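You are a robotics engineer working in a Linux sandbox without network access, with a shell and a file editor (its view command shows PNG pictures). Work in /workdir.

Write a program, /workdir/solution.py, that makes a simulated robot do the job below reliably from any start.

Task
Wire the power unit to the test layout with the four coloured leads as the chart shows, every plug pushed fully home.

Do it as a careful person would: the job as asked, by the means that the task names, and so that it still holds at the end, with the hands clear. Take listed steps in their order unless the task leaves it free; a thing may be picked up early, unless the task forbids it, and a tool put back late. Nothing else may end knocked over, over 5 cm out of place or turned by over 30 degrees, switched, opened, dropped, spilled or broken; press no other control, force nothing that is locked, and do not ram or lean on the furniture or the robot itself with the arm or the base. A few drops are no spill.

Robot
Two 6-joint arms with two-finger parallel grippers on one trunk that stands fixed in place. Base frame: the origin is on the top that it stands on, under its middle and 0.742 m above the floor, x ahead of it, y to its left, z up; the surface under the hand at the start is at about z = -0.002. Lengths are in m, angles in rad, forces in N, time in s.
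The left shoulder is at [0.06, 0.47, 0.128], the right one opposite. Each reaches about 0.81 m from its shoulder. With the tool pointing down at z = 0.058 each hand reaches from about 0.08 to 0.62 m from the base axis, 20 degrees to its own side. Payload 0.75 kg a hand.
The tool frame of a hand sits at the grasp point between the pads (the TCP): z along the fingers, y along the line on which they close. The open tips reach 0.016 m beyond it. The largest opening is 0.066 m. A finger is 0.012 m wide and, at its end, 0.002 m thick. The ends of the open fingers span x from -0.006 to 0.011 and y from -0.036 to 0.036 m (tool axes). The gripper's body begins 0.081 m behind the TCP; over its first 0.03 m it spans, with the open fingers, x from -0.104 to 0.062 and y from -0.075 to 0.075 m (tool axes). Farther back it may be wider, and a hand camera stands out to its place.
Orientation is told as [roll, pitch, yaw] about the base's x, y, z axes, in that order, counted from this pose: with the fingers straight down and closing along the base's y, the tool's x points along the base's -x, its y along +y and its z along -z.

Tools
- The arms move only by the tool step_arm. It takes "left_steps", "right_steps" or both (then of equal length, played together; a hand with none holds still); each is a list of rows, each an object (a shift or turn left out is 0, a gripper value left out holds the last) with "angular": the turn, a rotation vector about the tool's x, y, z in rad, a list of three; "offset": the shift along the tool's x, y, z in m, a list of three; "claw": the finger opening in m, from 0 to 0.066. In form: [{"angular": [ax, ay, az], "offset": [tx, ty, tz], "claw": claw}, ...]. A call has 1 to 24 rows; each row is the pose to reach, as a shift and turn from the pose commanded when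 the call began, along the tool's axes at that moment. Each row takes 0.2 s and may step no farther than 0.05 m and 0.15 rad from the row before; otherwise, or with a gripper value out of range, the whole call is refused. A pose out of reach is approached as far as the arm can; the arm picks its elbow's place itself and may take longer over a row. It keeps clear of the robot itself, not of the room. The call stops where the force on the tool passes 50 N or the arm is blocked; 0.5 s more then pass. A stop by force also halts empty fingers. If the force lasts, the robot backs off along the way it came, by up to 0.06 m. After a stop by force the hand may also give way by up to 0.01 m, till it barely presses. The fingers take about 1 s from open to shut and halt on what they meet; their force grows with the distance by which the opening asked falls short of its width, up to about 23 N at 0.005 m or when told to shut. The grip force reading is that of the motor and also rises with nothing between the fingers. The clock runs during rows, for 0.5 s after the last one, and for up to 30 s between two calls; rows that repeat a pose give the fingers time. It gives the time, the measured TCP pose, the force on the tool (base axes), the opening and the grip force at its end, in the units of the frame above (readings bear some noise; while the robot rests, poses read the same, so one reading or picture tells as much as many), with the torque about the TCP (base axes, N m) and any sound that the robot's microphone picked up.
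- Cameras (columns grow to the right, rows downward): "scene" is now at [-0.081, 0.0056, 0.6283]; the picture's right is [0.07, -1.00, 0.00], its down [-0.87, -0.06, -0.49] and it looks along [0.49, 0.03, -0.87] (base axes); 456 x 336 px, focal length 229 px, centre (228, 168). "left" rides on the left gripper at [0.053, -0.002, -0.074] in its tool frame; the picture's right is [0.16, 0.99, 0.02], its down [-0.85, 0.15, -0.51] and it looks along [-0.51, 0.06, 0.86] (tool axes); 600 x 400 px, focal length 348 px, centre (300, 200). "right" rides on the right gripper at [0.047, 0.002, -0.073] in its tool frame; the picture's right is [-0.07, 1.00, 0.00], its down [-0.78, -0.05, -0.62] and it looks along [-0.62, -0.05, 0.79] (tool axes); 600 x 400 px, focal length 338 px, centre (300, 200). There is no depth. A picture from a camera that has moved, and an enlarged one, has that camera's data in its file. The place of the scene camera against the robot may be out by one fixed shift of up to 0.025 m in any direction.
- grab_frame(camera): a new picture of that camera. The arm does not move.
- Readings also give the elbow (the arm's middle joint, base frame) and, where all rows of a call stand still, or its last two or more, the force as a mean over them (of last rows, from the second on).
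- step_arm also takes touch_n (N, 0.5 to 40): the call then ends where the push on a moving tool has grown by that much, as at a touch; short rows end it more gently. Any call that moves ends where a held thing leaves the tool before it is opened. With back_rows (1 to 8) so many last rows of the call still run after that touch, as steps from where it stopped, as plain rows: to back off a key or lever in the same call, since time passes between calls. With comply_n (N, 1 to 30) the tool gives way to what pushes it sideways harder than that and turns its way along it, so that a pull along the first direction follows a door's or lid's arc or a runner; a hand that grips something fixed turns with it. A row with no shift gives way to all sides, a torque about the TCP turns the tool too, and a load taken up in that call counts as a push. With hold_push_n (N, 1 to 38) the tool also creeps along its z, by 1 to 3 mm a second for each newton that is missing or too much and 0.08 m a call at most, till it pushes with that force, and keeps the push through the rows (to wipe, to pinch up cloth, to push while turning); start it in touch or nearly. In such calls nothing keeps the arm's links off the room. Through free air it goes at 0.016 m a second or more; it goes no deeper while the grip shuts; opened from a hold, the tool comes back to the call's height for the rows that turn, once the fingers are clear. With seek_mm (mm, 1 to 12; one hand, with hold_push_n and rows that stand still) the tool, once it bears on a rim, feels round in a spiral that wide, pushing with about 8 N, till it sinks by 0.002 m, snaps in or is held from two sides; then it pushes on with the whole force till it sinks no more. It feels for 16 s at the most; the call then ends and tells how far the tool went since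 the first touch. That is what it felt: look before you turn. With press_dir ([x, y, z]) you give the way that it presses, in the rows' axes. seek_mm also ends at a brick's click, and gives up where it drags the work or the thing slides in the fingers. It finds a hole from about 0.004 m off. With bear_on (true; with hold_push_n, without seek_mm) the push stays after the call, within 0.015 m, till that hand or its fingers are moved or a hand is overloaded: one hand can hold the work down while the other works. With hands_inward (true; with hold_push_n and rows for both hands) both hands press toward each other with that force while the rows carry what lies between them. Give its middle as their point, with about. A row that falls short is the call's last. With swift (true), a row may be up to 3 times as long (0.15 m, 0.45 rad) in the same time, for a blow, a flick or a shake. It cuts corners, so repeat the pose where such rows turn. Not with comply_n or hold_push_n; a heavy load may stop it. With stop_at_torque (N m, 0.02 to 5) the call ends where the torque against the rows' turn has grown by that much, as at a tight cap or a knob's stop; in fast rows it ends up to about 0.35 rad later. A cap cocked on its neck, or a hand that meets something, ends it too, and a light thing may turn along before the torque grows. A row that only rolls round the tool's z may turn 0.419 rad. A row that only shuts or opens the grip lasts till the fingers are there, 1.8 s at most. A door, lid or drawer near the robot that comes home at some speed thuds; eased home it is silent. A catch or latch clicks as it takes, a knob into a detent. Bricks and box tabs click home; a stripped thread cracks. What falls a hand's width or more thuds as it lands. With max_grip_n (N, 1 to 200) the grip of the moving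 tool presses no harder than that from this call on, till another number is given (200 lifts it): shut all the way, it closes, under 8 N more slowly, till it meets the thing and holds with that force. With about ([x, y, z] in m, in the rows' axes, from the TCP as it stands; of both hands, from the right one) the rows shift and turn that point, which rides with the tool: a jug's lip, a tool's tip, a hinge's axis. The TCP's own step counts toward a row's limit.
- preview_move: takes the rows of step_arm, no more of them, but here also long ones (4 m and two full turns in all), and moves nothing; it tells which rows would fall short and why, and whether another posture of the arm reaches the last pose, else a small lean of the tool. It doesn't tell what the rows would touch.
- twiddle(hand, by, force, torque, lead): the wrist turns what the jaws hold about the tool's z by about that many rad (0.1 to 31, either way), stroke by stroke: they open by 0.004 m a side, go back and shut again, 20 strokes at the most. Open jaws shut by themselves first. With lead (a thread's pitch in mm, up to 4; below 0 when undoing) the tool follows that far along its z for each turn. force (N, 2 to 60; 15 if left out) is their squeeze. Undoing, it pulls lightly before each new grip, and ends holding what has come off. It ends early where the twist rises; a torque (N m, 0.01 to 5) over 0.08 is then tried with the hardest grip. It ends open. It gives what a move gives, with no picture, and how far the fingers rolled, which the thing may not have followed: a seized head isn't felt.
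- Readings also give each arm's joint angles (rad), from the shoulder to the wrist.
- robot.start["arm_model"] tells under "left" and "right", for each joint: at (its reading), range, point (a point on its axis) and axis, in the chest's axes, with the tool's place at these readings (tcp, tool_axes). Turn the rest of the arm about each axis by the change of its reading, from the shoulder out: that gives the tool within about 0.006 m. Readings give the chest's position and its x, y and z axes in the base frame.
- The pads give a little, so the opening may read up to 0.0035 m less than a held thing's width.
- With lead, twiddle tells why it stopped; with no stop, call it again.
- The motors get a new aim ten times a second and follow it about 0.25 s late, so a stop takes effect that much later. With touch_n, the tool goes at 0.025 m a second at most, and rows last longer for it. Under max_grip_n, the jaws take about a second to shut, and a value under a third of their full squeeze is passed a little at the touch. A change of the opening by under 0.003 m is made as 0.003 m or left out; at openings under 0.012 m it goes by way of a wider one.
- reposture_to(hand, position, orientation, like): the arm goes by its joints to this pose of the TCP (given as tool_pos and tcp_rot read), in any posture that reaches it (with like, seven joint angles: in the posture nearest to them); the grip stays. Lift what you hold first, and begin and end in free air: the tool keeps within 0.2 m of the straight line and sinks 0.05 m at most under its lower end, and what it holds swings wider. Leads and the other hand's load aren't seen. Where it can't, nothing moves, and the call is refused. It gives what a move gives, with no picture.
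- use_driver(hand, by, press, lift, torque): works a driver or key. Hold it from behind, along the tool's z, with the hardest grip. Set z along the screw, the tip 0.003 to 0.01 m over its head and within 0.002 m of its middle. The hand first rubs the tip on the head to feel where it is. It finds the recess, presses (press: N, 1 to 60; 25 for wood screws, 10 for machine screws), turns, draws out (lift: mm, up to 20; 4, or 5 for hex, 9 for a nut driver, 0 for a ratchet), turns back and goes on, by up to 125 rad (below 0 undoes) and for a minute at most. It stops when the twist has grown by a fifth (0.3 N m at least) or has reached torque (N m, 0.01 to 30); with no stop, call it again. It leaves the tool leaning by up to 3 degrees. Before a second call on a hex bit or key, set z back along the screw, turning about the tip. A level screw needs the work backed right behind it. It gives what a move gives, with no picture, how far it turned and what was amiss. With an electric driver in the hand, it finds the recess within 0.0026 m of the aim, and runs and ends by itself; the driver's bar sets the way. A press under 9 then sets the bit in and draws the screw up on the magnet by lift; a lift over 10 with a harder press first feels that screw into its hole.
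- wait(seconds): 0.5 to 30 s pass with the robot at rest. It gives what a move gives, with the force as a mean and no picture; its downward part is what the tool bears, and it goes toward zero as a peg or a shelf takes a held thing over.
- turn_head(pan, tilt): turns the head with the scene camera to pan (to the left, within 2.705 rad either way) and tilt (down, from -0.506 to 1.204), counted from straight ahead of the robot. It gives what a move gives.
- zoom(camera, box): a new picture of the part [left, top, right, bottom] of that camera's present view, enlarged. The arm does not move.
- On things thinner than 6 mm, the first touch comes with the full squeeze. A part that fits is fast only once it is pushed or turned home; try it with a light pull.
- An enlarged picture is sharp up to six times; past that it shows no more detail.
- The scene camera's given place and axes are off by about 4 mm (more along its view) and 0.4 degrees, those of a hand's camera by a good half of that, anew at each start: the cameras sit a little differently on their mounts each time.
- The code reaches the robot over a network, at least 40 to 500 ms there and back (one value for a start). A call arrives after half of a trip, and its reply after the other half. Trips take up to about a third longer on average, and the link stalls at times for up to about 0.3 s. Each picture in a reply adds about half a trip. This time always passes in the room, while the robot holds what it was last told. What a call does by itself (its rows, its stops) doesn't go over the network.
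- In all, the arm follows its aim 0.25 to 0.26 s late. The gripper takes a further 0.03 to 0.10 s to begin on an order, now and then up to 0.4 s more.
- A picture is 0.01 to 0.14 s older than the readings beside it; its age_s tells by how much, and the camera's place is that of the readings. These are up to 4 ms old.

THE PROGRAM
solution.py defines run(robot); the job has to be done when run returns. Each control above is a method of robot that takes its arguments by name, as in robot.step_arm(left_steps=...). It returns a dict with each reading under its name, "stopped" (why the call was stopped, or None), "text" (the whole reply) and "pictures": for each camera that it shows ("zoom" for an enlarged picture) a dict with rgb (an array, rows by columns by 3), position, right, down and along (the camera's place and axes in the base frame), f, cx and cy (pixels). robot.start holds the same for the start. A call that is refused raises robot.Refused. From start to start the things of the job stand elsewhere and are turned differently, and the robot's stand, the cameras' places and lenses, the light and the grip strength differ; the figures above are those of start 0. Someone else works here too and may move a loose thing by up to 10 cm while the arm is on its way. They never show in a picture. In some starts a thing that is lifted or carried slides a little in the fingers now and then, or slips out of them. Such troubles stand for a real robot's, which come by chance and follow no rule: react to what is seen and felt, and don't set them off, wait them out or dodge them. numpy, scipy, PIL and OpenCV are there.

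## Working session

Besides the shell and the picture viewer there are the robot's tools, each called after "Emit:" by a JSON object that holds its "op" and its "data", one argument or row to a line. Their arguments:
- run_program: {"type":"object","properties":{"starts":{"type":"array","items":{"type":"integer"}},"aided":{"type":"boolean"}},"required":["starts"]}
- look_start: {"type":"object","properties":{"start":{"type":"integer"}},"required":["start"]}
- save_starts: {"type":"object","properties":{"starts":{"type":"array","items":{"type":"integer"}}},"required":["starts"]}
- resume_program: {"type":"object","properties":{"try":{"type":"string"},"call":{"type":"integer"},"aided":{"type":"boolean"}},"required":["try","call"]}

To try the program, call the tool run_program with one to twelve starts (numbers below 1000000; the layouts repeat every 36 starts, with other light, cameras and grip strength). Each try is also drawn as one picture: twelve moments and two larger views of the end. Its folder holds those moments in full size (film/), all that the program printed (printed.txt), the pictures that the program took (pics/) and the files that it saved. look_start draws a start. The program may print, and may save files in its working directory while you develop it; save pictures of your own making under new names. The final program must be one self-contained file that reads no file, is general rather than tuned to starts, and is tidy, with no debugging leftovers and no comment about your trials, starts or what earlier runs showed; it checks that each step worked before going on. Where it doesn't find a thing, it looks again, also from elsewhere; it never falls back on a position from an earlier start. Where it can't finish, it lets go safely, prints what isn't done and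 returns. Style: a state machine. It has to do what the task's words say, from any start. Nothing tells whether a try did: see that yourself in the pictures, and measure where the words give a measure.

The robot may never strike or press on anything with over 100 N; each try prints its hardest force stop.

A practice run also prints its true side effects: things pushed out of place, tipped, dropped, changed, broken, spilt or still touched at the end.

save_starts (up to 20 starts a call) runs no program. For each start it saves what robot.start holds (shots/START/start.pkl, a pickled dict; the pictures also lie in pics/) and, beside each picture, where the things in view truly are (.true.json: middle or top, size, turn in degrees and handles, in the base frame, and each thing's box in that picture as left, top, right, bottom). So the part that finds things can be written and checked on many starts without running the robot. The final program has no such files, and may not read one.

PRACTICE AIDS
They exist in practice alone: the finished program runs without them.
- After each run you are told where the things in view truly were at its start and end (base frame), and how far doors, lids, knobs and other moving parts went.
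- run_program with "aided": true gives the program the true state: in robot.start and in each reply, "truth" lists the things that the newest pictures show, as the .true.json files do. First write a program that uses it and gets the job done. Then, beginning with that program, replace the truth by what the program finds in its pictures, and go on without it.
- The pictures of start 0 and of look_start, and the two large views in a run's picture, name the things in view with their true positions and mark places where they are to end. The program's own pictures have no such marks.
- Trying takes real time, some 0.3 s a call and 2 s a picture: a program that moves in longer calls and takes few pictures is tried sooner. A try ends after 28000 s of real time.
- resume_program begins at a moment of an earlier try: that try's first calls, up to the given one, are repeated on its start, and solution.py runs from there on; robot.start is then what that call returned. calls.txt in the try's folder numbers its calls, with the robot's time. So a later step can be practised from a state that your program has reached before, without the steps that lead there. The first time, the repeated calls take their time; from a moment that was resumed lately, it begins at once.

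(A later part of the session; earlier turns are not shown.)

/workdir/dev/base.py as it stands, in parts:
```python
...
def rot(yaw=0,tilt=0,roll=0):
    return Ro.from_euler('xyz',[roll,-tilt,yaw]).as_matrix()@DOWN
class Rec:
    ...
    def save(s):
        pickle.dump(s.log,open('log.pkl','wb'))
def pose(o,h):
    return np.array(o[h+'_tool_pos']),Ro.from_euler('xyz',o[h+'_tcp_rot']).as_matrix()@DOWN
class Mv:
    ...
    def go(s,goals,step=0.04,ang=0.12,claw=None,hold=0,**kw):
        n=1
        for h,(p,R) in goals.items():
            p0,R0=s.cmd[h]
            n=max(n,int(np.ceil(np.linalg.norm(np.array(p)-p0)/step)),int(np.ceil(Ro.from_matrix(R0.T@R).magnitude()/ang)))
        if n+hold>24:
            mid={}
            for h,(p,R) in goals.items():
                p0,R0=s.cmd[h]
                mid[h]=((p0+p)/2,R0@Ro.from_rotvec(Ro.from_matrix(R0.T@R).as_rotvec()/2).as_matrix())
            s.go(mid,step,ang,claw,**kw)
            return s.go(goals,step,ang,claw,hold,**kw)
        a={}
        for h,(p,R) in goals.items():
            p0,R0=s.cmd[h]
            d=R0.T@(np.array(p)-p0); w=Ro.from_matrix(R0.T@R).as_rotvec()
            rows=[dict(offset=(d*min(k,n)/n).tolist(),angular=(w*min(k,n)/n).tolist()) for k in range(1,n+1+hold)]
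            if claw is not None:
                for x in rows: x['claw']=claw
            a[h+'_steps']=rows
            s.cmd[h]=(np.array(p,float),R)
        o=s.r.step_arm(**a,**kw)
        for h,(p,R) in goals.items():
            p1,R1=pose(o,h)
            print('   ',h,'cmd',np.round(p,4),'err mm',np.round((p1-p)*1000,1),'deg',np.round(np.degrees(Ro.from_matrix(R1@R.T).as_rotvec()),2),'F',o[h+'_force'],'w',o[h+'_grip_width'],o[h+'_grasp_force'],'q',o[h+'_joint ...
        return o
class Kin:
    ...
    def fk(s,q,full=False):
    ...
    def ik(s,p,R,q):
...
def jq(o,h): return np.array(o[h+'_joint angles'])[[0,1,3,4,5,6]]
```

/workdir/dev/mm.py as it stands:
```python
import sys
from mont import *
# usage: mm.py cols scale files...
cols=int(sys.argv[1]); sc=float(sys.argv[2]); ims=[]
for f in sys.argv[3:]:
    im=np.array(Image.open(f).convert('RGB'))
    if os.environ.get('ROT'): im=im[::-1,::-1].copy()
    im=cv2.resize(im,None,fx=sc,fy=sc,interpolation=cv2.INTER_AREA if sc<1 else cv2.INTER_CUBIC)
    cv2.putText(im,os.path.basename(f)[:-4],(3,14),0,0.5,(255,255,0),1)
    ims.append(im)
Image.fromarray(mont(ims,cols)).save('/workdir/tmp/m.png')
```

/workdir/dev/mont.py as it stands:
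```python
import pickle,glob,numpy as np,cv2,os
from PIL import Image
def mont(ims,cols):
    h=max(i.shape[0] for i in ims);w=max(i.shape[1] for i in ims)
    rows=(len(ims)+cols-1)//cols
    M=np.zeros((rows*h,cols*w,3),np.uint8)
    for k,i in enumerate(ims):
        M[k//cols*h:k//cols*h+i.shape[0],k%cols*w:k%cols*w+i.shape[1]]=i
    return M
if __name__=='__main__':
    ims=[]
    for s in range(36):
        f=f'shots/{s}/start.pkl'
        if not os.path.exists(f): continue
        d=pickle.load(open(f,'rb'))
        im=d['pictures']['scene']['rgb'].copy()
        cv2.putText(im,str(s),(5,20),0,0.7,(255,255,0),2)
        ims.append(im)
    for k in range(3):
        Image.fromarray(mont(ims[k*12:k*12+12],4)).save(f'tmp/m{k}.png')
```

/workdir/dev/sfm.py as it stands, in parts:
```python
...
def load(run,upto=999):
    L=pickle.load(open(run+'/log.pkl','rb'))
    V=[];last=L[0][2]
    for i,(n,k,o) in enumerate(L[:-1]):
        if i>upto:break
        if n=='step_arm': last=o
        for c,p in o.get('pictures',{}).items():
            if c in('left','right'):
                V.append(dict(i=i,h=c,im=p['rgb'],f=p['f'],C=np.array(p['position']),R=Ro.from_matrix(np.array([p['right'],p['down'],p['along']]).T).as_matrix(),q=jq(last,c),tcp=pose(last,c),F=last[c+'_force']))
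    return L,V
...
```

```bash
cd /workdir && cat > dev/top.py <<'E'
from mont import *
import json,sys
ims=[]
for s in map(int,sys.argv[1:]):
    d=pickle.load(open(f'shots/{s}/start.pkl','rb'));p=d['pictures']['scene']
    z=[x for x in json.load(open(f'shots/{s}/pics/000_scene.true.json'))['things'] if 'chart' in x['name']][0]['foot_top_z'][0]
    r=0.0015
    ys=np.arange(0.8,-0.55,-r);xs=np.arange(0.7,-0.15,-r)
    P=np.stack(np.broadcast_arrays(xs[:,None],ys[None],z),-1)-p['position']
    w=P@p['along'];u=P@p['right']/w*p['f']+p['cx']-.5;v=P@p['down']/w*p['f']+p['cy']-.5
    im=cv2.remap(p['rgb'],u.astype('f4'),v.astype('f4'),cv2.INTER_CUBIC)
    im=np.clip(im*(130/np.median(im[250:400,300:600],axis=(0,1))),0,255).astype('u1')
    for y in np.arange(-0.5,0.8,0.1):
        for x in np.arange(-0.1,0.7,0.1):
            cv2.circle(im,(int((0.8-y)/r),int((0.7-x)/r)),1,(255,0,255),-1)
        cv2.putText(im,'%.1f'%y,(int((0.8-y)/r)-10,560),0,0.4,(255,255,0))
    for x in np.arange(-0.1,0.7,0.1): cv2.putText(im,'%.1f'%x,(0,int((0.7-x)/r)+4),0,0.4,(255,255,0))
    cv2.putText(im,str(s),(35,20),0,0.7,(255,255,0),2)
    ims.append(im)
Image.fromarray(mont(ims,2)).save('tmp/m.png')
E
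python3 dev/top.py 0 28 32 18 31 12
```

```text
(no output)
```

View /workdir/tmp/m.png

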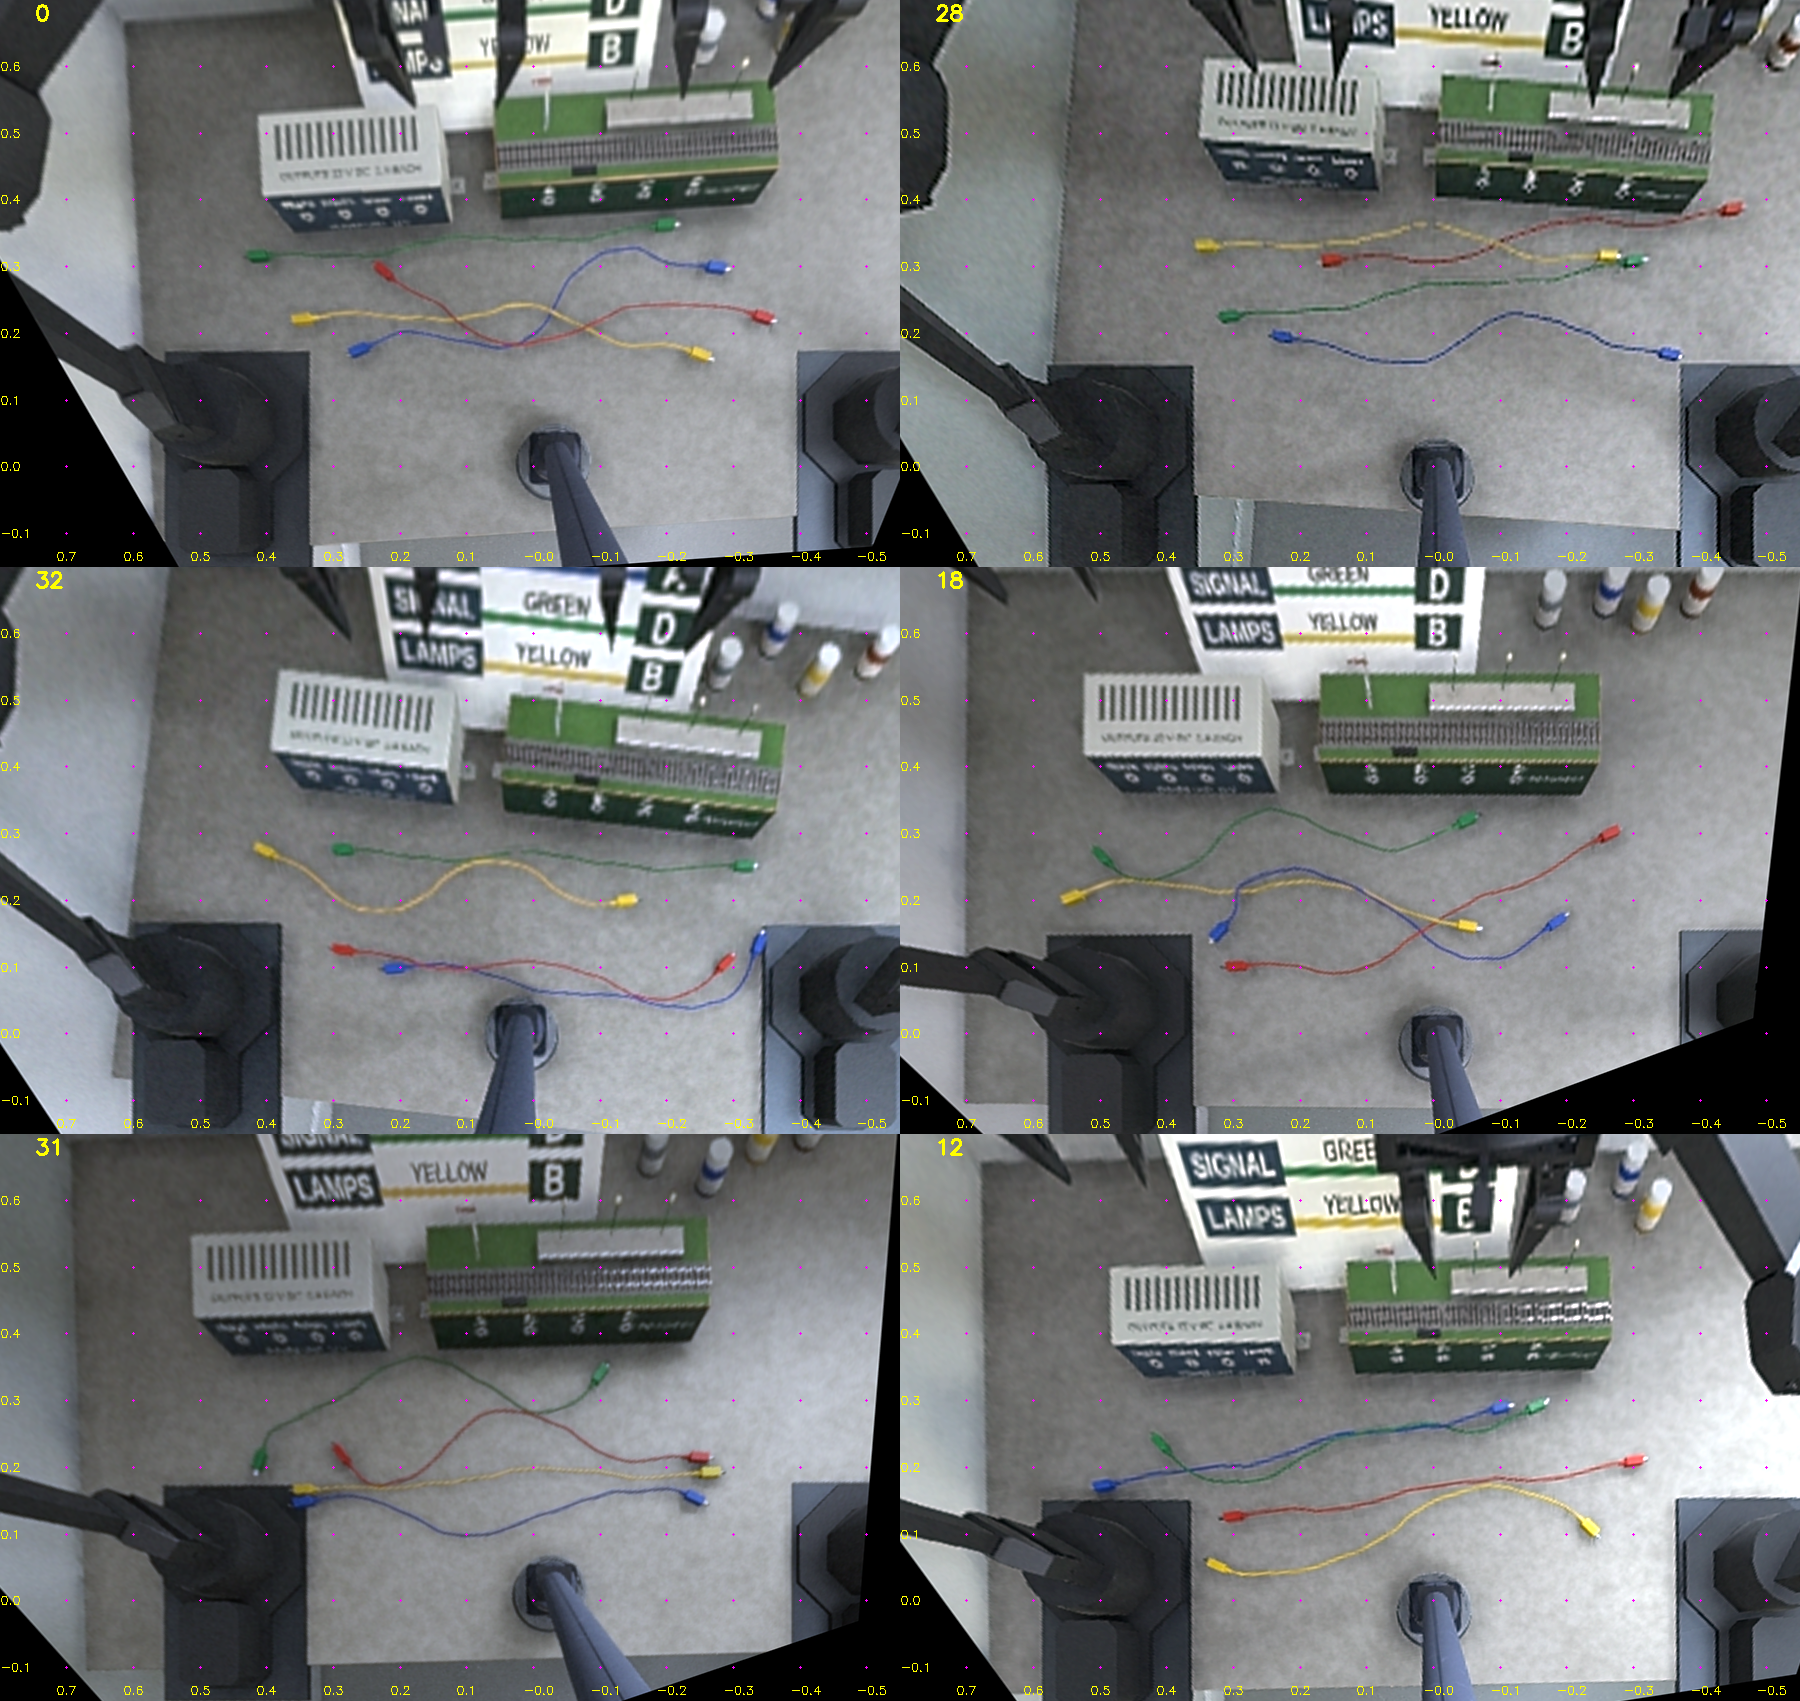

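```bash
cd /workdir && cat > dev/truth.py <<'E'
import json,os,numpy as np
def things(s):
    T=[]
    for c in('scene','left','right'):
        for x in json.load(open(f'/workdir/shots/{s}/pics/000_{c}.true.json'))['things']:
            if not any(y['name']==x['name'] and y['centre']==x['centre'] for y in T): T.append(x)
    return T
def plugs(T):
    out=[]
    for x in T:
        if 'plug' in x['name']:
            c=x['name'].split()[0];l=[y for y in T if y['name']==c+' lead'];p=np.array(x['centre']);a=np.nan
            if l:
                e=np.array(l[0]['corners']);e=e[np.argmin(np.linalg.norm(e-p,axis=1))]
                if np.linalg.norm(e-p)<0.027: a=np.arctan2(*(p-e)[1::-1])
            out.append((c,p,a))
    return out
if __name__=='__main__':
  for s in range(36):
    if s==3: continue
    P=plugs(things(s))
    print(s,' '.join('%s(%.2f,%.2f,%d|%.1f)'%(c[0],p[0],p[1],np.nan_to_num(np.degrees(a)),abs(np.arctan2(0.47-abs(p[1]),p[0]-0.06))+(a*np.sign(p[1]))%(2*np.pi)) for c,p,a in P if not(np.arctan2(0.47-abs(p[1]),p[0]-0.06)+(a*np.sign(p[1]))%(2*np.pi)<2.9 and np.hypot(0.47-abs(p[1]),p[0]-0.06)>0.21)))
E
python3 dev/truth.py
python3 - <<'E'
s=open('/workdir/dev/base.py').read()
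s=s.replace("""        o=s.r.step_arm(**a,**kw)
""","""        o=s.r.step_arm(**a,**kw)
        if o['stopped']:
            for h in goals: s.cmd[h]=pose(o,h)
""")
open('/workdir/dev/base.py','w').write(s)
E
cat dev/base.py > solution.py; cat >> solution.py <<'E'
def zm(r,h,P,half):
    p=r.grab_frame(camera=h)['pictures'][h]
    d=np.array(P)-p['position'];w=d@p['along'];u=d@p['right']/w*p['f']+300;v=d@p['down']/w*p['f']+200
    k=half/w*p['f']
    return r.zoom(camera=h,box=[int(max(0,u-1.5*k)),int(max(0,v-k)),int(min(600,u+1.5*k)),int(min(400,v+k))])
def run(robot):
    r=Rec(robot); m=Mv(r)
    K={h:Kin(robot.start,h) for h in ('left','right')}
    cm=[]
    try:
        P=np.array([0.288,-0.24,0.004])
        m.go({'left':(np.array([0.28,0.1,0.2]),rot(0,0)),'right':(P+[0,0,0.1],rot(0,0))})
        for yaw,tilt in((0,-0.5),(0,0.5),(0.9,0.4),(-0.9,0.4),(-1.7,0.4),(-1.7,-0.5)):
            R=rot(yaw,tilt)
            m.go({'right':(P-R@[-0.015,0,0.06],R)},hold=2)
            zm(r,'right',P,0.025)
        m.go({'left':(np.array([0.28,0.08,0.15]),rot(-1.57,0.7)),'right':(np.array([0.28,-0.06,0.12]),rot(0,0))})
        zm(r,'left',[0.28,-0.06,0.12],0.05)
        for w in (0.066,0.03,0.02,0.0):
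            m.go({'right':(np.array([0.28,-0.06,0.12]),rot(0,0))},claw=w,hold=5)
            r.grab_frame(camera='right')
        zm(r,'left',[0.28,-0.06,0.12],0.05)
        m.go({'right':(np.array([0.28,-0.06,0.12]),rot(-1.57,0))},claw=0.02)
        zm(r,'left',[0.28,-0.06,0.12],0.05)
        m.go({'left':(np.array([0.28,0.2,0.2]),rot(0,0))})
        p=np.array([0.33,-0.08,0.05])
        m.go({'right':(p,rot(0,0.4))})
        for ax in (0,1,2):
            for d in [1]*10+[-1]*14:
                p=p+np.eye(3)[ax]*0.001*d
                m.go({'right':(p,rot(0,0.4))}); cm.append((len(r.log)-1,dict(m.cmd)))
    finally:
        r.log.append(('cmds',{},cm))
        r.save()
E
cat > dev/quiet.txt <<'E'
_out=open('out.txt','w')
def print(*a):
    _out.write(' '.join(map(str,a))+'\n'); _out.flush()
E
cat dev/quiet.txt >> solution.py
```

```text
0 b(0.17,0.29,111|3.0) y(0.21,0.37,97|2.3) y(0.16,-0.22,-111|3.1)
1 b(0.02,0.26,106|3.6) b(0.18,-0.32,-73|2.2) g(0.09,0.30,100|3.1) y(0.19,0.39,79|1.9) y(0.10,-0.15,-125|3.6)
2 b(0.14,0.18,115|3.3) b(0.18,-0.35,-136|3.2)
4 b(0.19,-0.38,-92|2.2) y(0.06,0.29,138|4.0)
5 b(0.16,0.29,84|2.6) y(0.21,0.33,166|3.7)
6 
7 b(0.13,0.30,84|2.7) b(0.12,-0.27,-125|3.5) g(0.31,-0.22,-138|3.2)
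8 r(0.25,-0.27,-150|3.5)
9 b(0.13,-0.28,-64|2.4) y(0.23,0.39,75|1.8)
10 
11 r(0.14,0.24,136|3.6) b(0.23,0.26,115|2.9) g(0.27,0.39,163|3.2) y(0.07,0.24,115|3.5)
12 r(0.14,0.30,98|2.8) b(0.19,0.49,101|1.9) g(0.25,0.40,39|1.0) y(0.07,0.32,64|2.6) y(0.12,-0.23,-136|3.7)
13 
14 b(0.12,0.30,123|3.4) y(0.21,0.41,123|2.5)
15 b(0.21,-0.19,-135|3.4) y(0.09,0.33,49|2.2)
16 r(0.16,-0.34,-104|2.7) b(0.23,-0.25,-122|3.1) y(0.26,0.47,92|1.6)
17 b(0.11,-0.32,-46|2.1) y(0.22,0.49,92|1.7)
18 r(0.12,0.29,92|2.9) b(0.17,0.32,138|3.4) y(0.22,0.54,111|2.3) y(0.17,-0.05,-100|3.1)
19 
20 
21 
22 b(0.14,0.34,84|2.5) b(0.17,-0.18,-114|3.2) g(0.29,-0.21,-138|3.3) y(0.22,0.40,50|1.3)
23 b(0.08,0.23,150|4.1) y(0.13,0.31,133|3.5)
24 
25 b(0.10,0.24,149|4.0) y(0.20,0.33,138|3.2)
26 b(0.24,0.44,125|2.4) b(0.16,-0.13,-100|3.0) y(0.21,0.45,79|1.5)
27 
28 b(0.18,-0.34,-104|2.6)
29 r(0.23,-0.33,-148|3.3)
30 y(0.13,0.36,103|2.8)
31 b(0.14,0.36,98|2.6) b(0.14,-0.21,-117|3.3) g(0.20,0.43,160|3.1) y(0.16,0.36,92|2.4)
32 r(0.11,-0.30,-41|2.0) b(0.10,0.19,95|3.1) b(0.14,-0.35,-19|1.3)
33 r(0.13,0.30,95|2.8) b(0.22,0.43,50|1.1) b(0.14,-0.15,-103|3.1)
34 b(0.16,0.33,87|2.5)
35 g(0.30,-0.27,-140|3.2)
```

Emit:
{"op": "run_program", "data": {
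  "starts": [0]
}}

```text
start 0: the program ran to its end; ended at 110 s after 109 calls; force stops 0; side effects: none; picture: runs/006_start0/film.png
truly, at the start (base frame, m): red lead middle [0.217, -0.02, 0.002]; red plug middle [0.284, 0.25, 0.004], turned 62.0 degrees; red plug middle [0.215, -0.308, 0.004], turned 143.0 degrees; blue lead middle [0.238, 0.021, 0.0]; blue plug middle [0.168, 0.286, 0.004], turned 49.0 degrees; blue plug middle [0.288, -0.24, 0.004], turned 51.0 degrees; green lead middle [0.327, 0.135, 0.0]; green plug middle [0.307, 0.435, 0.004], turned -4.0 degrees; green plug middle [0.35, -0.165, 0.004], turned -175.0 degrees; yellow lead middle [0.21, 0.074, 0.001]; yellow plug middle [0.213, 0.37, 0.004], turned 47.0 degrees; yellow plug middle [0.16, -0.216, 0.004], turned 119.0 degrees; test layout chart middle [0.59, 0.073, 0.125], turned -86.0 degrees
truly, at the end (base frame, m): red lead middle [0.217, -0.02, 0.002]; red plug middle [0.284, 0.25, 0.004], turned 62.0 degrees; red plug middle [0.215, -0.308, 0.004], turned 143.0 degrees; blue lead middle [0.238, 0.021, 0.0]; blue plug middle [0.168, 0.286, 0.004], turned 49.0 degrees; blue plug middle [0.288, -0.24, 0.004], turned 51.0 degrees; green lead middle [0.327, 0.135, 0.0]; green plug middle [0.307, 0.435, 0.004], turned -4.0 degrees; green plug middle [0.35, -0.165, 0.004], turned -175.0 degrees; yellow lead middle [0.21, 0.074, 0.001]; yellow plug middle [0.213, 0.37, 0.004], turned 47.0 degrees; yellow plug middle [0.16, -0.216, 0.004], turned 119.0 degrees; test layout chart middle [0.59, 0.073, 0.125], turned -86.0 degrees; grey model paint pot middle [0.606, -0.219, 0.02], turned 86.0 degrees; yellow model paint pot middle [0.618, -0.346, 0.02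], turned -57.0 degrees; blue model paint pot middle [0.676, -0.319, 0.02], turned 20.0 degrees
```

```bash
cd /workdir && grep "stopped stopped" runs/006_start0/out.txt; grep "right cmd" runs/006_start0/out.txt | tail -72 | sed 's/.*err mm//; s/F.*//' | pr -3 -t -w 180; python3 dev/mm.py 3 1 runs/006_start0/pics/*zoom.png $(ls runs/006_start0/pics/*right.png | tail -4 | sed -n '1p;3p;4p')
```

```text
 [-1.4	1.7 -5.7] deg [-0.42  0.52 -0.12]		     [ 2.6 -1.8 -6.4] deg [-0.74  0.51 -0.14]			 [-2.3	3.4 -5.8] deg [-0.53  0.46  0.47]
 [-2.6	1.5 -5.4] deg [-0.48  0.57  0.09]		     [ 2.3 -2.9 -6.4] deg [-0.85  0.51 -0.07]			 [-2.4	2.9 -6.8] deg [-0.64  0.45  0.42]
 [-3.6	1.5 -5.4] deg [-0.48  0.57  0.09]		     [ 1.5 -4.	-6.4] deg [-0.95  0.51 -0.11]			 [-2.3	2.7 -6.7] deg [-0.64  0.46  0.31]
 [-4.2	1.2 -5.4] deg [-0.53  0.51  0.18]		     [ 0.5 -4.6 -5.9] deg [-1.01  0.51 -0.02]			 [-2.1	2.5 -5.8] deg [-0.53  0.34  0.29]
 [-3.4	0.1 -5.5] deg [-0.64  0.51  0.02]		     [ 0.7 -5.1 -5.4] deg [-0.95  0.51 -0.11]			 [-2.2	2.2 -6.4] deg [-0.53  0.34  0.29]
 [-4.3	0.  -5.5] deg [-0.64  0.51  0.14]		     [ 1.1 -5.2 -4.3] deg [-0.74  0.4  -0.14]			 [-2.2	1.5 -7.5] deg [-0.74  0.4   0.15]
 [-4.3 -0.7 -5.4] deg [-0.74  0.51  0.09]		     [ 1.7 -4.1 -2.2] deg [-0.53  0.23 -0.11]			 [-2.5	1.3 -7.6] deg [-0.74  0.4   0.15]
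 [-4.8 -1.2 -5.4] deg [-0.74  0.51  0.09]		     [ 1.4 -4.8 -2. ] deg [-0.53  0.23 -0.05]			 [-2.7	1.3 -7.6] deg [-0.85  0.4   0.1 ]
 [-4.5 -1.  -4.6] deg [-0.64  0.4   0.14]		     [ 2.2 -4.3	 0. ] deg [-0.26  0.11 -0.11]			 [-2.7	1.2 -8.6] deg [-0.85  0.4   0.1 ]
 [-3.6 -0.8 -3.5] deg [-0.53  0.4   0.18]		     [ 2.1 -4.9	 0.2] deg [-0.26  0.11 -0.11]			 [-3.	0.2 -8.7] deg [-0.9   0.51  0.25]
 [-2.5 -0.8 -3.5] deg [-0.53  0.4   0.18]		     [ 2.  -3.	 0.6] deg [-0.26  0.11	0.  ]			 [-2.7	0.  -7.7] deg [-1.01  0.51  0.15]
 [-1.6 -0.8 -3.5] deg [-0.53  0.4   0.18]		     [ 2.  -2.	 0.6] deg [-0.26  0.11	0.  ]			 [-2.7	0.1 -6.7] deg [-0.9   0.51  0.25]
 [-0.6 -0.8 -3.5] deg [-0.53  0.4   0.18]		     [ 2.  -0.7	 0.6] deg [-0.26  0.11	0.  ]			 [-2.5	0.9 -5.5] deg [-0.74  0.51  0.32]
 [ 0.5 -0.3 -3.4] deg [-0.37  0.29  0.13]		     [2.1 0.5 0.7] deg [-0.21  0.11  0.03]			 [-2.3	1.4 -4.6] deg [-0.58  0.4   0.39]
 [ 1.5 -0.4 -3.4] deg [-0.37  0.4   0.02]		     [ 1.2  0.7 -1.2] deg [-0.26  0.11	0.12]			 [-2.2	1.6 -3.5] deg [-0.58  0.4   0.39]
 [ 2.5 -0.3 -3.4] deg [-0.37  0.4  -0.04]		     [ 1.   1.2 -1.7] deg [-0.37  0.23	0.02]			 [-1.8	2.4 -2.6] deg [-0.27  0.34  0.46]
 [ 3.2 -0.3 -3.6] deg [-0.37  0.34 -0.16]		     [ 0.7  1.5 -2.3] deg [-0.37  0.34	0.13]			 [-1.6	2.8 -1.6] deg [-0.21  0.23  0.48]
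 [ 2.5	0.7 -3.7] deg [-0.26  0.29 -0.11]		     [-0.4  0.5 -5.1] deg [-0.64  0.4	0.25]			 [-1.5	2.8 -0.6] deg [-0.21  0.23  0.48]
 [ 3.3	0.8 -3.7] deg [-0.26  0.29 -0.11]		     [-0.5  1.5 -5.6] deg [-0.64  0.4	0.25]			 [-1.7	3.   0.5] deg [-0.11  0.23  0.59]
 [ 3.2	0.6 -4.4] deg [-0.37  0.4  -0.15]		     [-1.6  0.9 -6. ] deg [-0.64  0.51	0.42]			 [-1.8	2.8  0.7] deg [-0.    0.11  0.52]
 [ 4.2	0.5 -4.4] deg [-0.37  0.4  -0.15]		     [-1.7  1.8 -6. ] deg [-0.64  0.51	0.42]			 [-1.7	3.1  1.6] deg [0.11 0.12 0.56]
 [ 3.6 -0.8 -5.7] deg [-0.63  0.52 -0.15]		     [-1.7  2.2 -5.7] deg [-0.74  0.51	0.38]			 [-1.7	3.3  2.5] deg [0.16 0.	 0.58]
 [ 2.9 -0.2 -6.2] deg [-0.64  0.51 -0.04]		     [-1.8  3.1 -5.6] deg [-0.64  0.51	0.42]			 [-1.7	3.3  3.2] deg [0.26 0.	 0.46]
 [ 3.2 -1.5 -6.5] deg [-0.74  0.51 -0.19]		     [-2.4  3.3 -5.6] deg [-0.64  0.51	0.42]			 [-1.4	3.4  3.9] deg [0.37 0.	 0.44]
```

View /workdir/tmp/m.png

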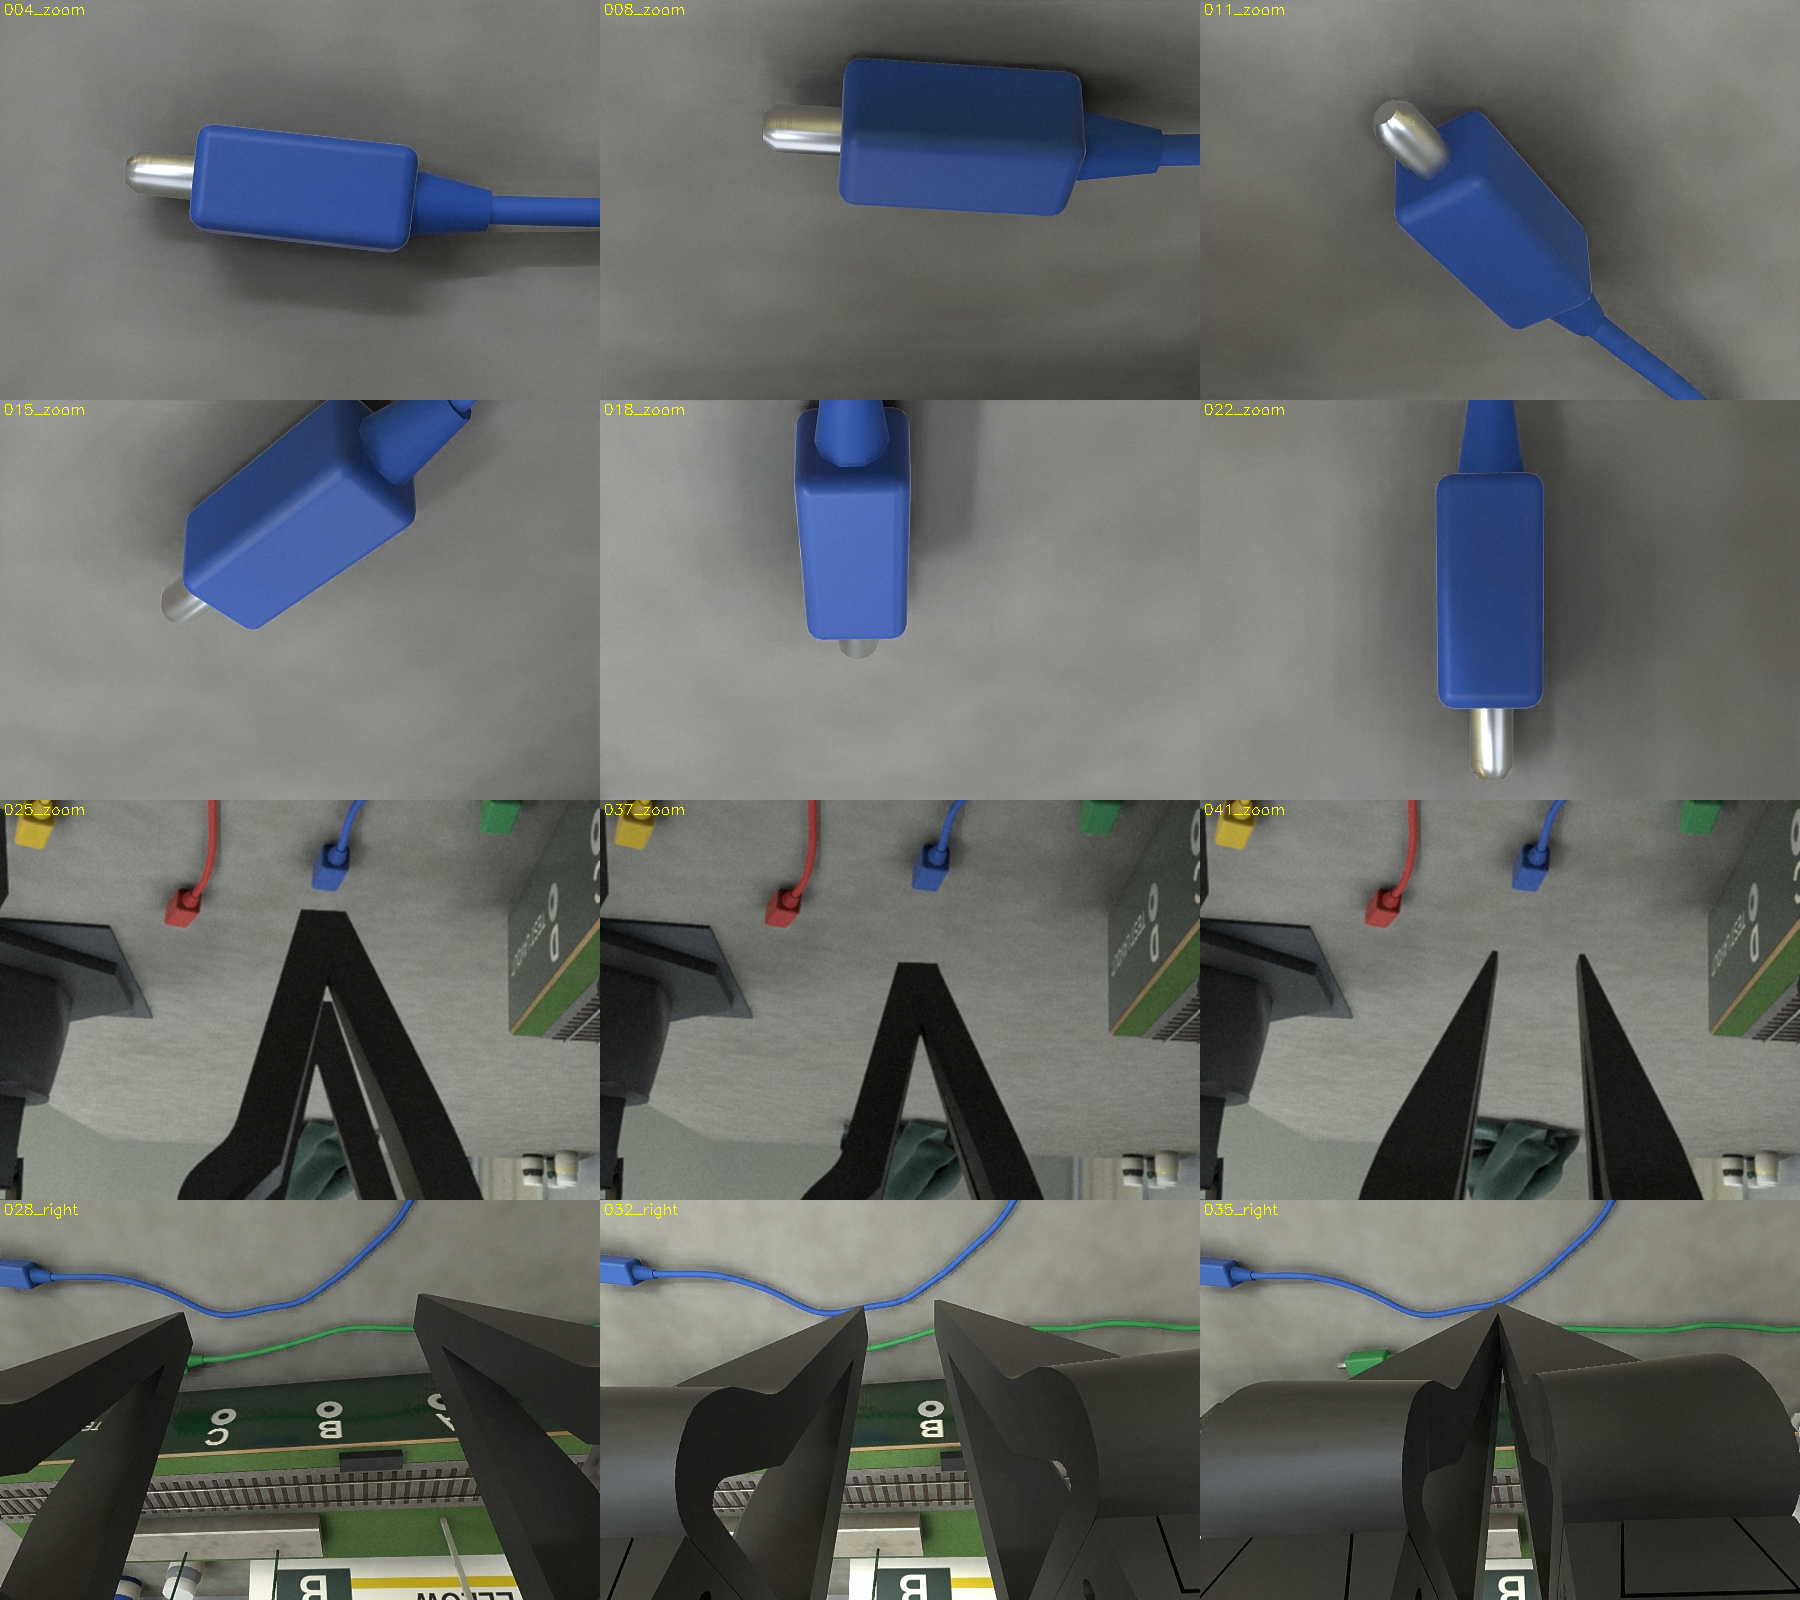

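```bash
cd /workdir && cat > dev/fitj.py <<'E'
import sys
sys.path.insert(0,'dev')
from base import *
from scipy.optimize import least_squares
np.set_printoptions(precision=2,suppress=True,linewidth=200)
def grav(k,q):
    p,R,J,A,P=k.fk(q,True)
    ms=[(0.8,(P[1]+P[2])/2,1),(0.7,(P[2]+P[4])/2,2),(0.9,P[4]*0.45+p*0.55,4)]
    t=np.zeros(6)
    for m,c,j in ms:
        for i in range(j+1): t[i]+=np.cross(c-P[i],[0,0,-9.8*m])@A[i]
    return t
for run,upto in(('runs/005_start24',999),('runs/005_start10',74),('runs/006_start0',999)):
  L=pickle.load(open(run+'/log.pkl','rb'));st=L[0][2]
  for h in('left','right'):
    k=Kin(st,h);cm=[(i,c[h]) for i,c in L[-1][2] if i<=upto]
    if '006' in run and h=='left':continue
    Q=np.array([k.ik(*pose(L[i][2],h),jq(L[i][2],h)) for i,_ in cm]);G=np.array([grav(k,q) for q in Q])
    p0,R0=pose(st,h);q0=k.ik(p0,R0,jq(st,h));g0=grav(k,q0)
    def sim(x):
        pc,Rc=k.fk(q0-x[:6]*1e-3);D=Rc@R0.T
        QC=np.array([k.ik(pc+D@(c[0]-p0),D@c[1],q) for (_,c),q in zip(cm,Q)])
        cen=QC+G*x[6:12]*1e-3;d=(x[12:18]+x[18:24]*abs(G))*1e-3
        return np.clip(Q[:-1],(cen-d)[1:],(cen+d)[1:]),QC
    s=least_squares(lambda x:np.r_[((sim(x)[0]-Q[1:])*1000).ravel(),x[:6]/[1,20,20,1,1,1],x[6:12]/5,x[18:]/2],np.r_[np.zeros(12),np.ones(6)*4,np.zeros(6)],diff_step=None,max_nfev=15)
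    x=s.x;print(run,h,'rot0',st[h+'_tcp_rot'],'g0',g0,'\n  init',x[:6],'sag',x[6:12],'\n  d0',x[12:18],'d1',x[18:],'rms',np.sqrt((s.fun[:-18].reshape(-1,6)**2).mean(0)))
    QC=sim(x)[1]
    T=np.array([k.fk(q,True)[2].T@np.r_[L[i][2].get(h+'_mean force',L[i][2][h+'_force']),L[i][2][h+'_torque']] for (i,_),q in zip(cm,Q)])
    out=[]
    for j in range(6):
        A=np.c_[Q[:,j]-QC[:,j],G[:,j],np.ones(len(Q))];c=np.linalg.lstsq(A,T[:,j],rcond=1e-6)[0];out.append(np.r_[c,(A@c-T[:,j]).std()])
    print('  K,g,c,res',*np.array(out).T)
    if '006' in run: print(np.c_[(QC-QC[0])*1000,(Q-Q[0])*1000][:24].round(1))
E
python3 dev/fitj.py
```

```text
runs/005_start24 left rot0 [0.012, 0.015, 0.0] g0 [ 0.    3.78  3.63  0.   -0.02  0.  ] 
  init [ 1.59  7.29 11.66 -0.2  -2.26  3.57] sag [-0.    2.66  3.17  5.34  3.12 -0.  ] 
  d0 [ 5.51  0.94 12.51  2.44  1.46  4.22] d1 [ 0.    1.44 -1.9   3.38  2.96  0.  ] rms [3.73 2.73 4.69 4.25 3.95 5.47]
  K,g,c,res [ 17.17  -4.56  63.38   1.79 -21.83   2.05] [ 0.    0.08 -0.51  0.   -0.36  0.  ] [-0.02 -0.14  1.18  0.01  0.12 -0.  ] [0.21 0.15 0.24 0.09 0.24 0.03]
runs/005_start24 right rot0 [0.0, 0.016, 0.005] g0 [ 0.    2.66  3.48 -0.   -0.02  0.  ] 
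  init [ 0.42  8.09  6.78 -0.56  2.07  0.75] sag [ 0.    2.72  2.72 15.82 10.75  0.  ] 
  d0 [ 4.    0.62 -0.87  3.18  1.64  4.61] d1 [-0.    1.63  2.35  0.58  3.4   0.  ] rms [2.09 1.92 3.67 2.49 2.87 3.92]
  K,g,c,res [ 35.18  -1.81  72.72  -0.1  -47.8    1.38] [ 0.    0.02  0.    0.02 -0.17  0.  ] [-0.02 -0.01 -0.65  0.01  0.1   0.  ] [0.2  0.21 0.27 0.07 0.33 0.03]
runs/005_start10 left rot0 [0.016, 0.012, -0.005] g0 [ 0.    5.56  3.61  0.   -0.02  0.  ] 
  init [-2.72 10.46 10.85  1.35 -2.47  2.31] sag [0.   2.38 2.92 4.91 2.1  0.  ] 
  d0 [3.09 1.99 7.33 4.08 1.7  4.73] d1 [ 0.    1.7   0.14 -5.78  5.25  0.  ] rms [ 6.73  3.95  5.11  4.38  4.14 10.28]
  K,g,c,res [ 2.99  5.25 40.56 -1.18 -8.52  1.22] [ 0.    0.07 -0.68 -0.06 -0.36  0.  ] [-0.01 -0.18  2.15  0.04  0.09  0.01] [0.08 0.09 0.16 0.06 0.18 0.03]
runs/005_start10 right rot0 [-0.018, 0.014, 0.009] g0 [ 0.    6.59  3.55 -0.   -0.02  0.  ] 
  init [-0.87 16.92 10.65  0.46 -0.08 -1.6 ] sag [ 0.    3.04  2.88 13.22  4.91  0.  ] 
  d0 [ 4.54  5.9  -9.93  2.99  1.07  5.73] d1 [ 0.    1.04  4.89 -1.91  4.54  0.  ] rms [4.43 2.94 4.81 3.12 3.43 5.43]
  K,g,c,res [  7.76  -3.74  52.38  -7.68 -23.22   2.97] [ 0.    0.02 -0.18  0.1  -0.91  0.  ] [-0.01 -0.    0.1   0.01  0.18  0.01] [0.12 0.08 0.28 0.07 0.3  0.02]
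runs/006_start0 right rot0 [-0.019, 0.012, 0.007] g0 [ 0.    5.94  3.47 -0.   -0.02  0.  ] 
  init [ -0.14 -13.43  19.69   0.01  -0.86   0.97] sag [-0.   -1.07  6.28 -0.42  0.28  0.  ] 
  d0 [ 7.13 16.59  8.86  4.82  1.8   5.74] d1 [-0.   -0.49  0.34 -0.07  0.2   0.  ] rms [0.71 0.83 1.83 1.02 1.45 1.43]
  K,g,c,res [  9.09   8.77  61.72 -23.99 -41.02   2.39] [ 0.    0.84  2.69 -8.36  1.5   0.  ] [  0.04  -5.57 -10.37   2.5   -0.31  -0.  ] [0.25 0.29 0.27 0.08 0.28 0.02]
[[  0.    0.    0.    0.    0.    0.    0.    0.    0.    0.    0.    0. ]
 [ -2.    1.3  -2.2   0.5   0.   -2.5  -0.3  -1.4   0.9   1.5   0.   -5. ]
 [ -4.1   2.6  -4.3   1.    0.   -5.   -0.3  -1.4   0.9   1.5   0.   -5. ]
 [ -6.1   3.9  -6.5   1.5   0.1  -7.4  -1.   -1.7   1.7   0.1  -0.6  -6.5]
 [ -8.1   5.2  -8.7   2.    0.1  -9.9  -5.2  -0.6   0.3  -0.1   0.8  -8.5]
 [-10.1   6.5 -10.9   2.6   0.1 -12.4  -5.6  -1.1   1.2  -0.   -0.5 -10.7]
 [-12.1   7.8 -13.1   3.1   0.2 -14.9  -8.   -0.8   0.2  -0.2   1.1 -13. ]
 [-14.1   9.1 -15.3   3.6   0.2 -17.3  -9.5  -1.4   1.3  -0.2   0.2 -14.3]
 [-16.2  10.5 -17.6   4.1   0.3 -19.8 -11.6  -1.8  -0.6  -1.1  -1.  -16.4]
 [-18.2  11.8 -19.8   4.7   0.3 -22.3 -15.7  -1.6  -5.1   1.2  -0.5 -23.1]
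 [-16.2  10.5 -17.6   4.1   0.3 -19.8 -15.9  -1.5  -5.4   1.3  -0.5 -23.3]
 [-14.1   9.1 -15.3   3.6   0.2 -17.3 -15.7  -1.6  -5.1   1.2  -0.5 -23.1]
 [-12.1   7.8 -13.1   3.1   0.2 -14.9 -15.7  -1.6  -5.1   1.2  -0.5 -23.1]
 [-10.1   6.5 -10.9   2.6   0.1 -12.4 -15.1  -1.7  -4.7  -0.7  -3.2 -19.4]
 [ -8.1   5.2  -8.7   2.    0.1  -9.9 -15.8  -1.4  -5.9   1.9  -1.5 -20.1]
 [ -6.1   3.9  -6.5   1.5   0.1  -7.4 -15.6  -0.9  -6.7   1.9  -0.8 -19.1]
 [ -4.1   2.6  -4.3   1.    0.   -5.  -14.5  -0.7  -6.    0.   -0.6 -14.8]
 [ -2.    1.3  -2.2   0.5   0.   -2.5 -10.   -1.3  -4.3  -1.4  -2.1  -9.4]
 [ -0.    0.   -0.    0.    0.   -0.   -9.5  -1.3  -4.3  -1.5  -1.9  -8.9]
 [  2.   -1.3   2.1  -0.5  -0.    2.5  -7.8  -0.9  -2.9  -0.3  -0.5  -7.4]
 [  4.1  -2.6   4.3  -1.   -0.    5.   -7.9  -1.1  -2.5  -0.4  -0.7  -7.4]
 [  6.1  -3.8   6.4  -1.5   0.    7.4  -5.9  -2.    3.4  -0.9   0.1  -5.4]
 [  8.2  -5.1   8.5  -2.    0.    9.9  -1.9  -2.2   5.6  -1.7  -1.   -2.4]
 [ 10.2  -6.3  10.6  -2.5   0.1  12.4  -1.3  -4.5  10.7  -3.3  -0.6   2. ]]
```

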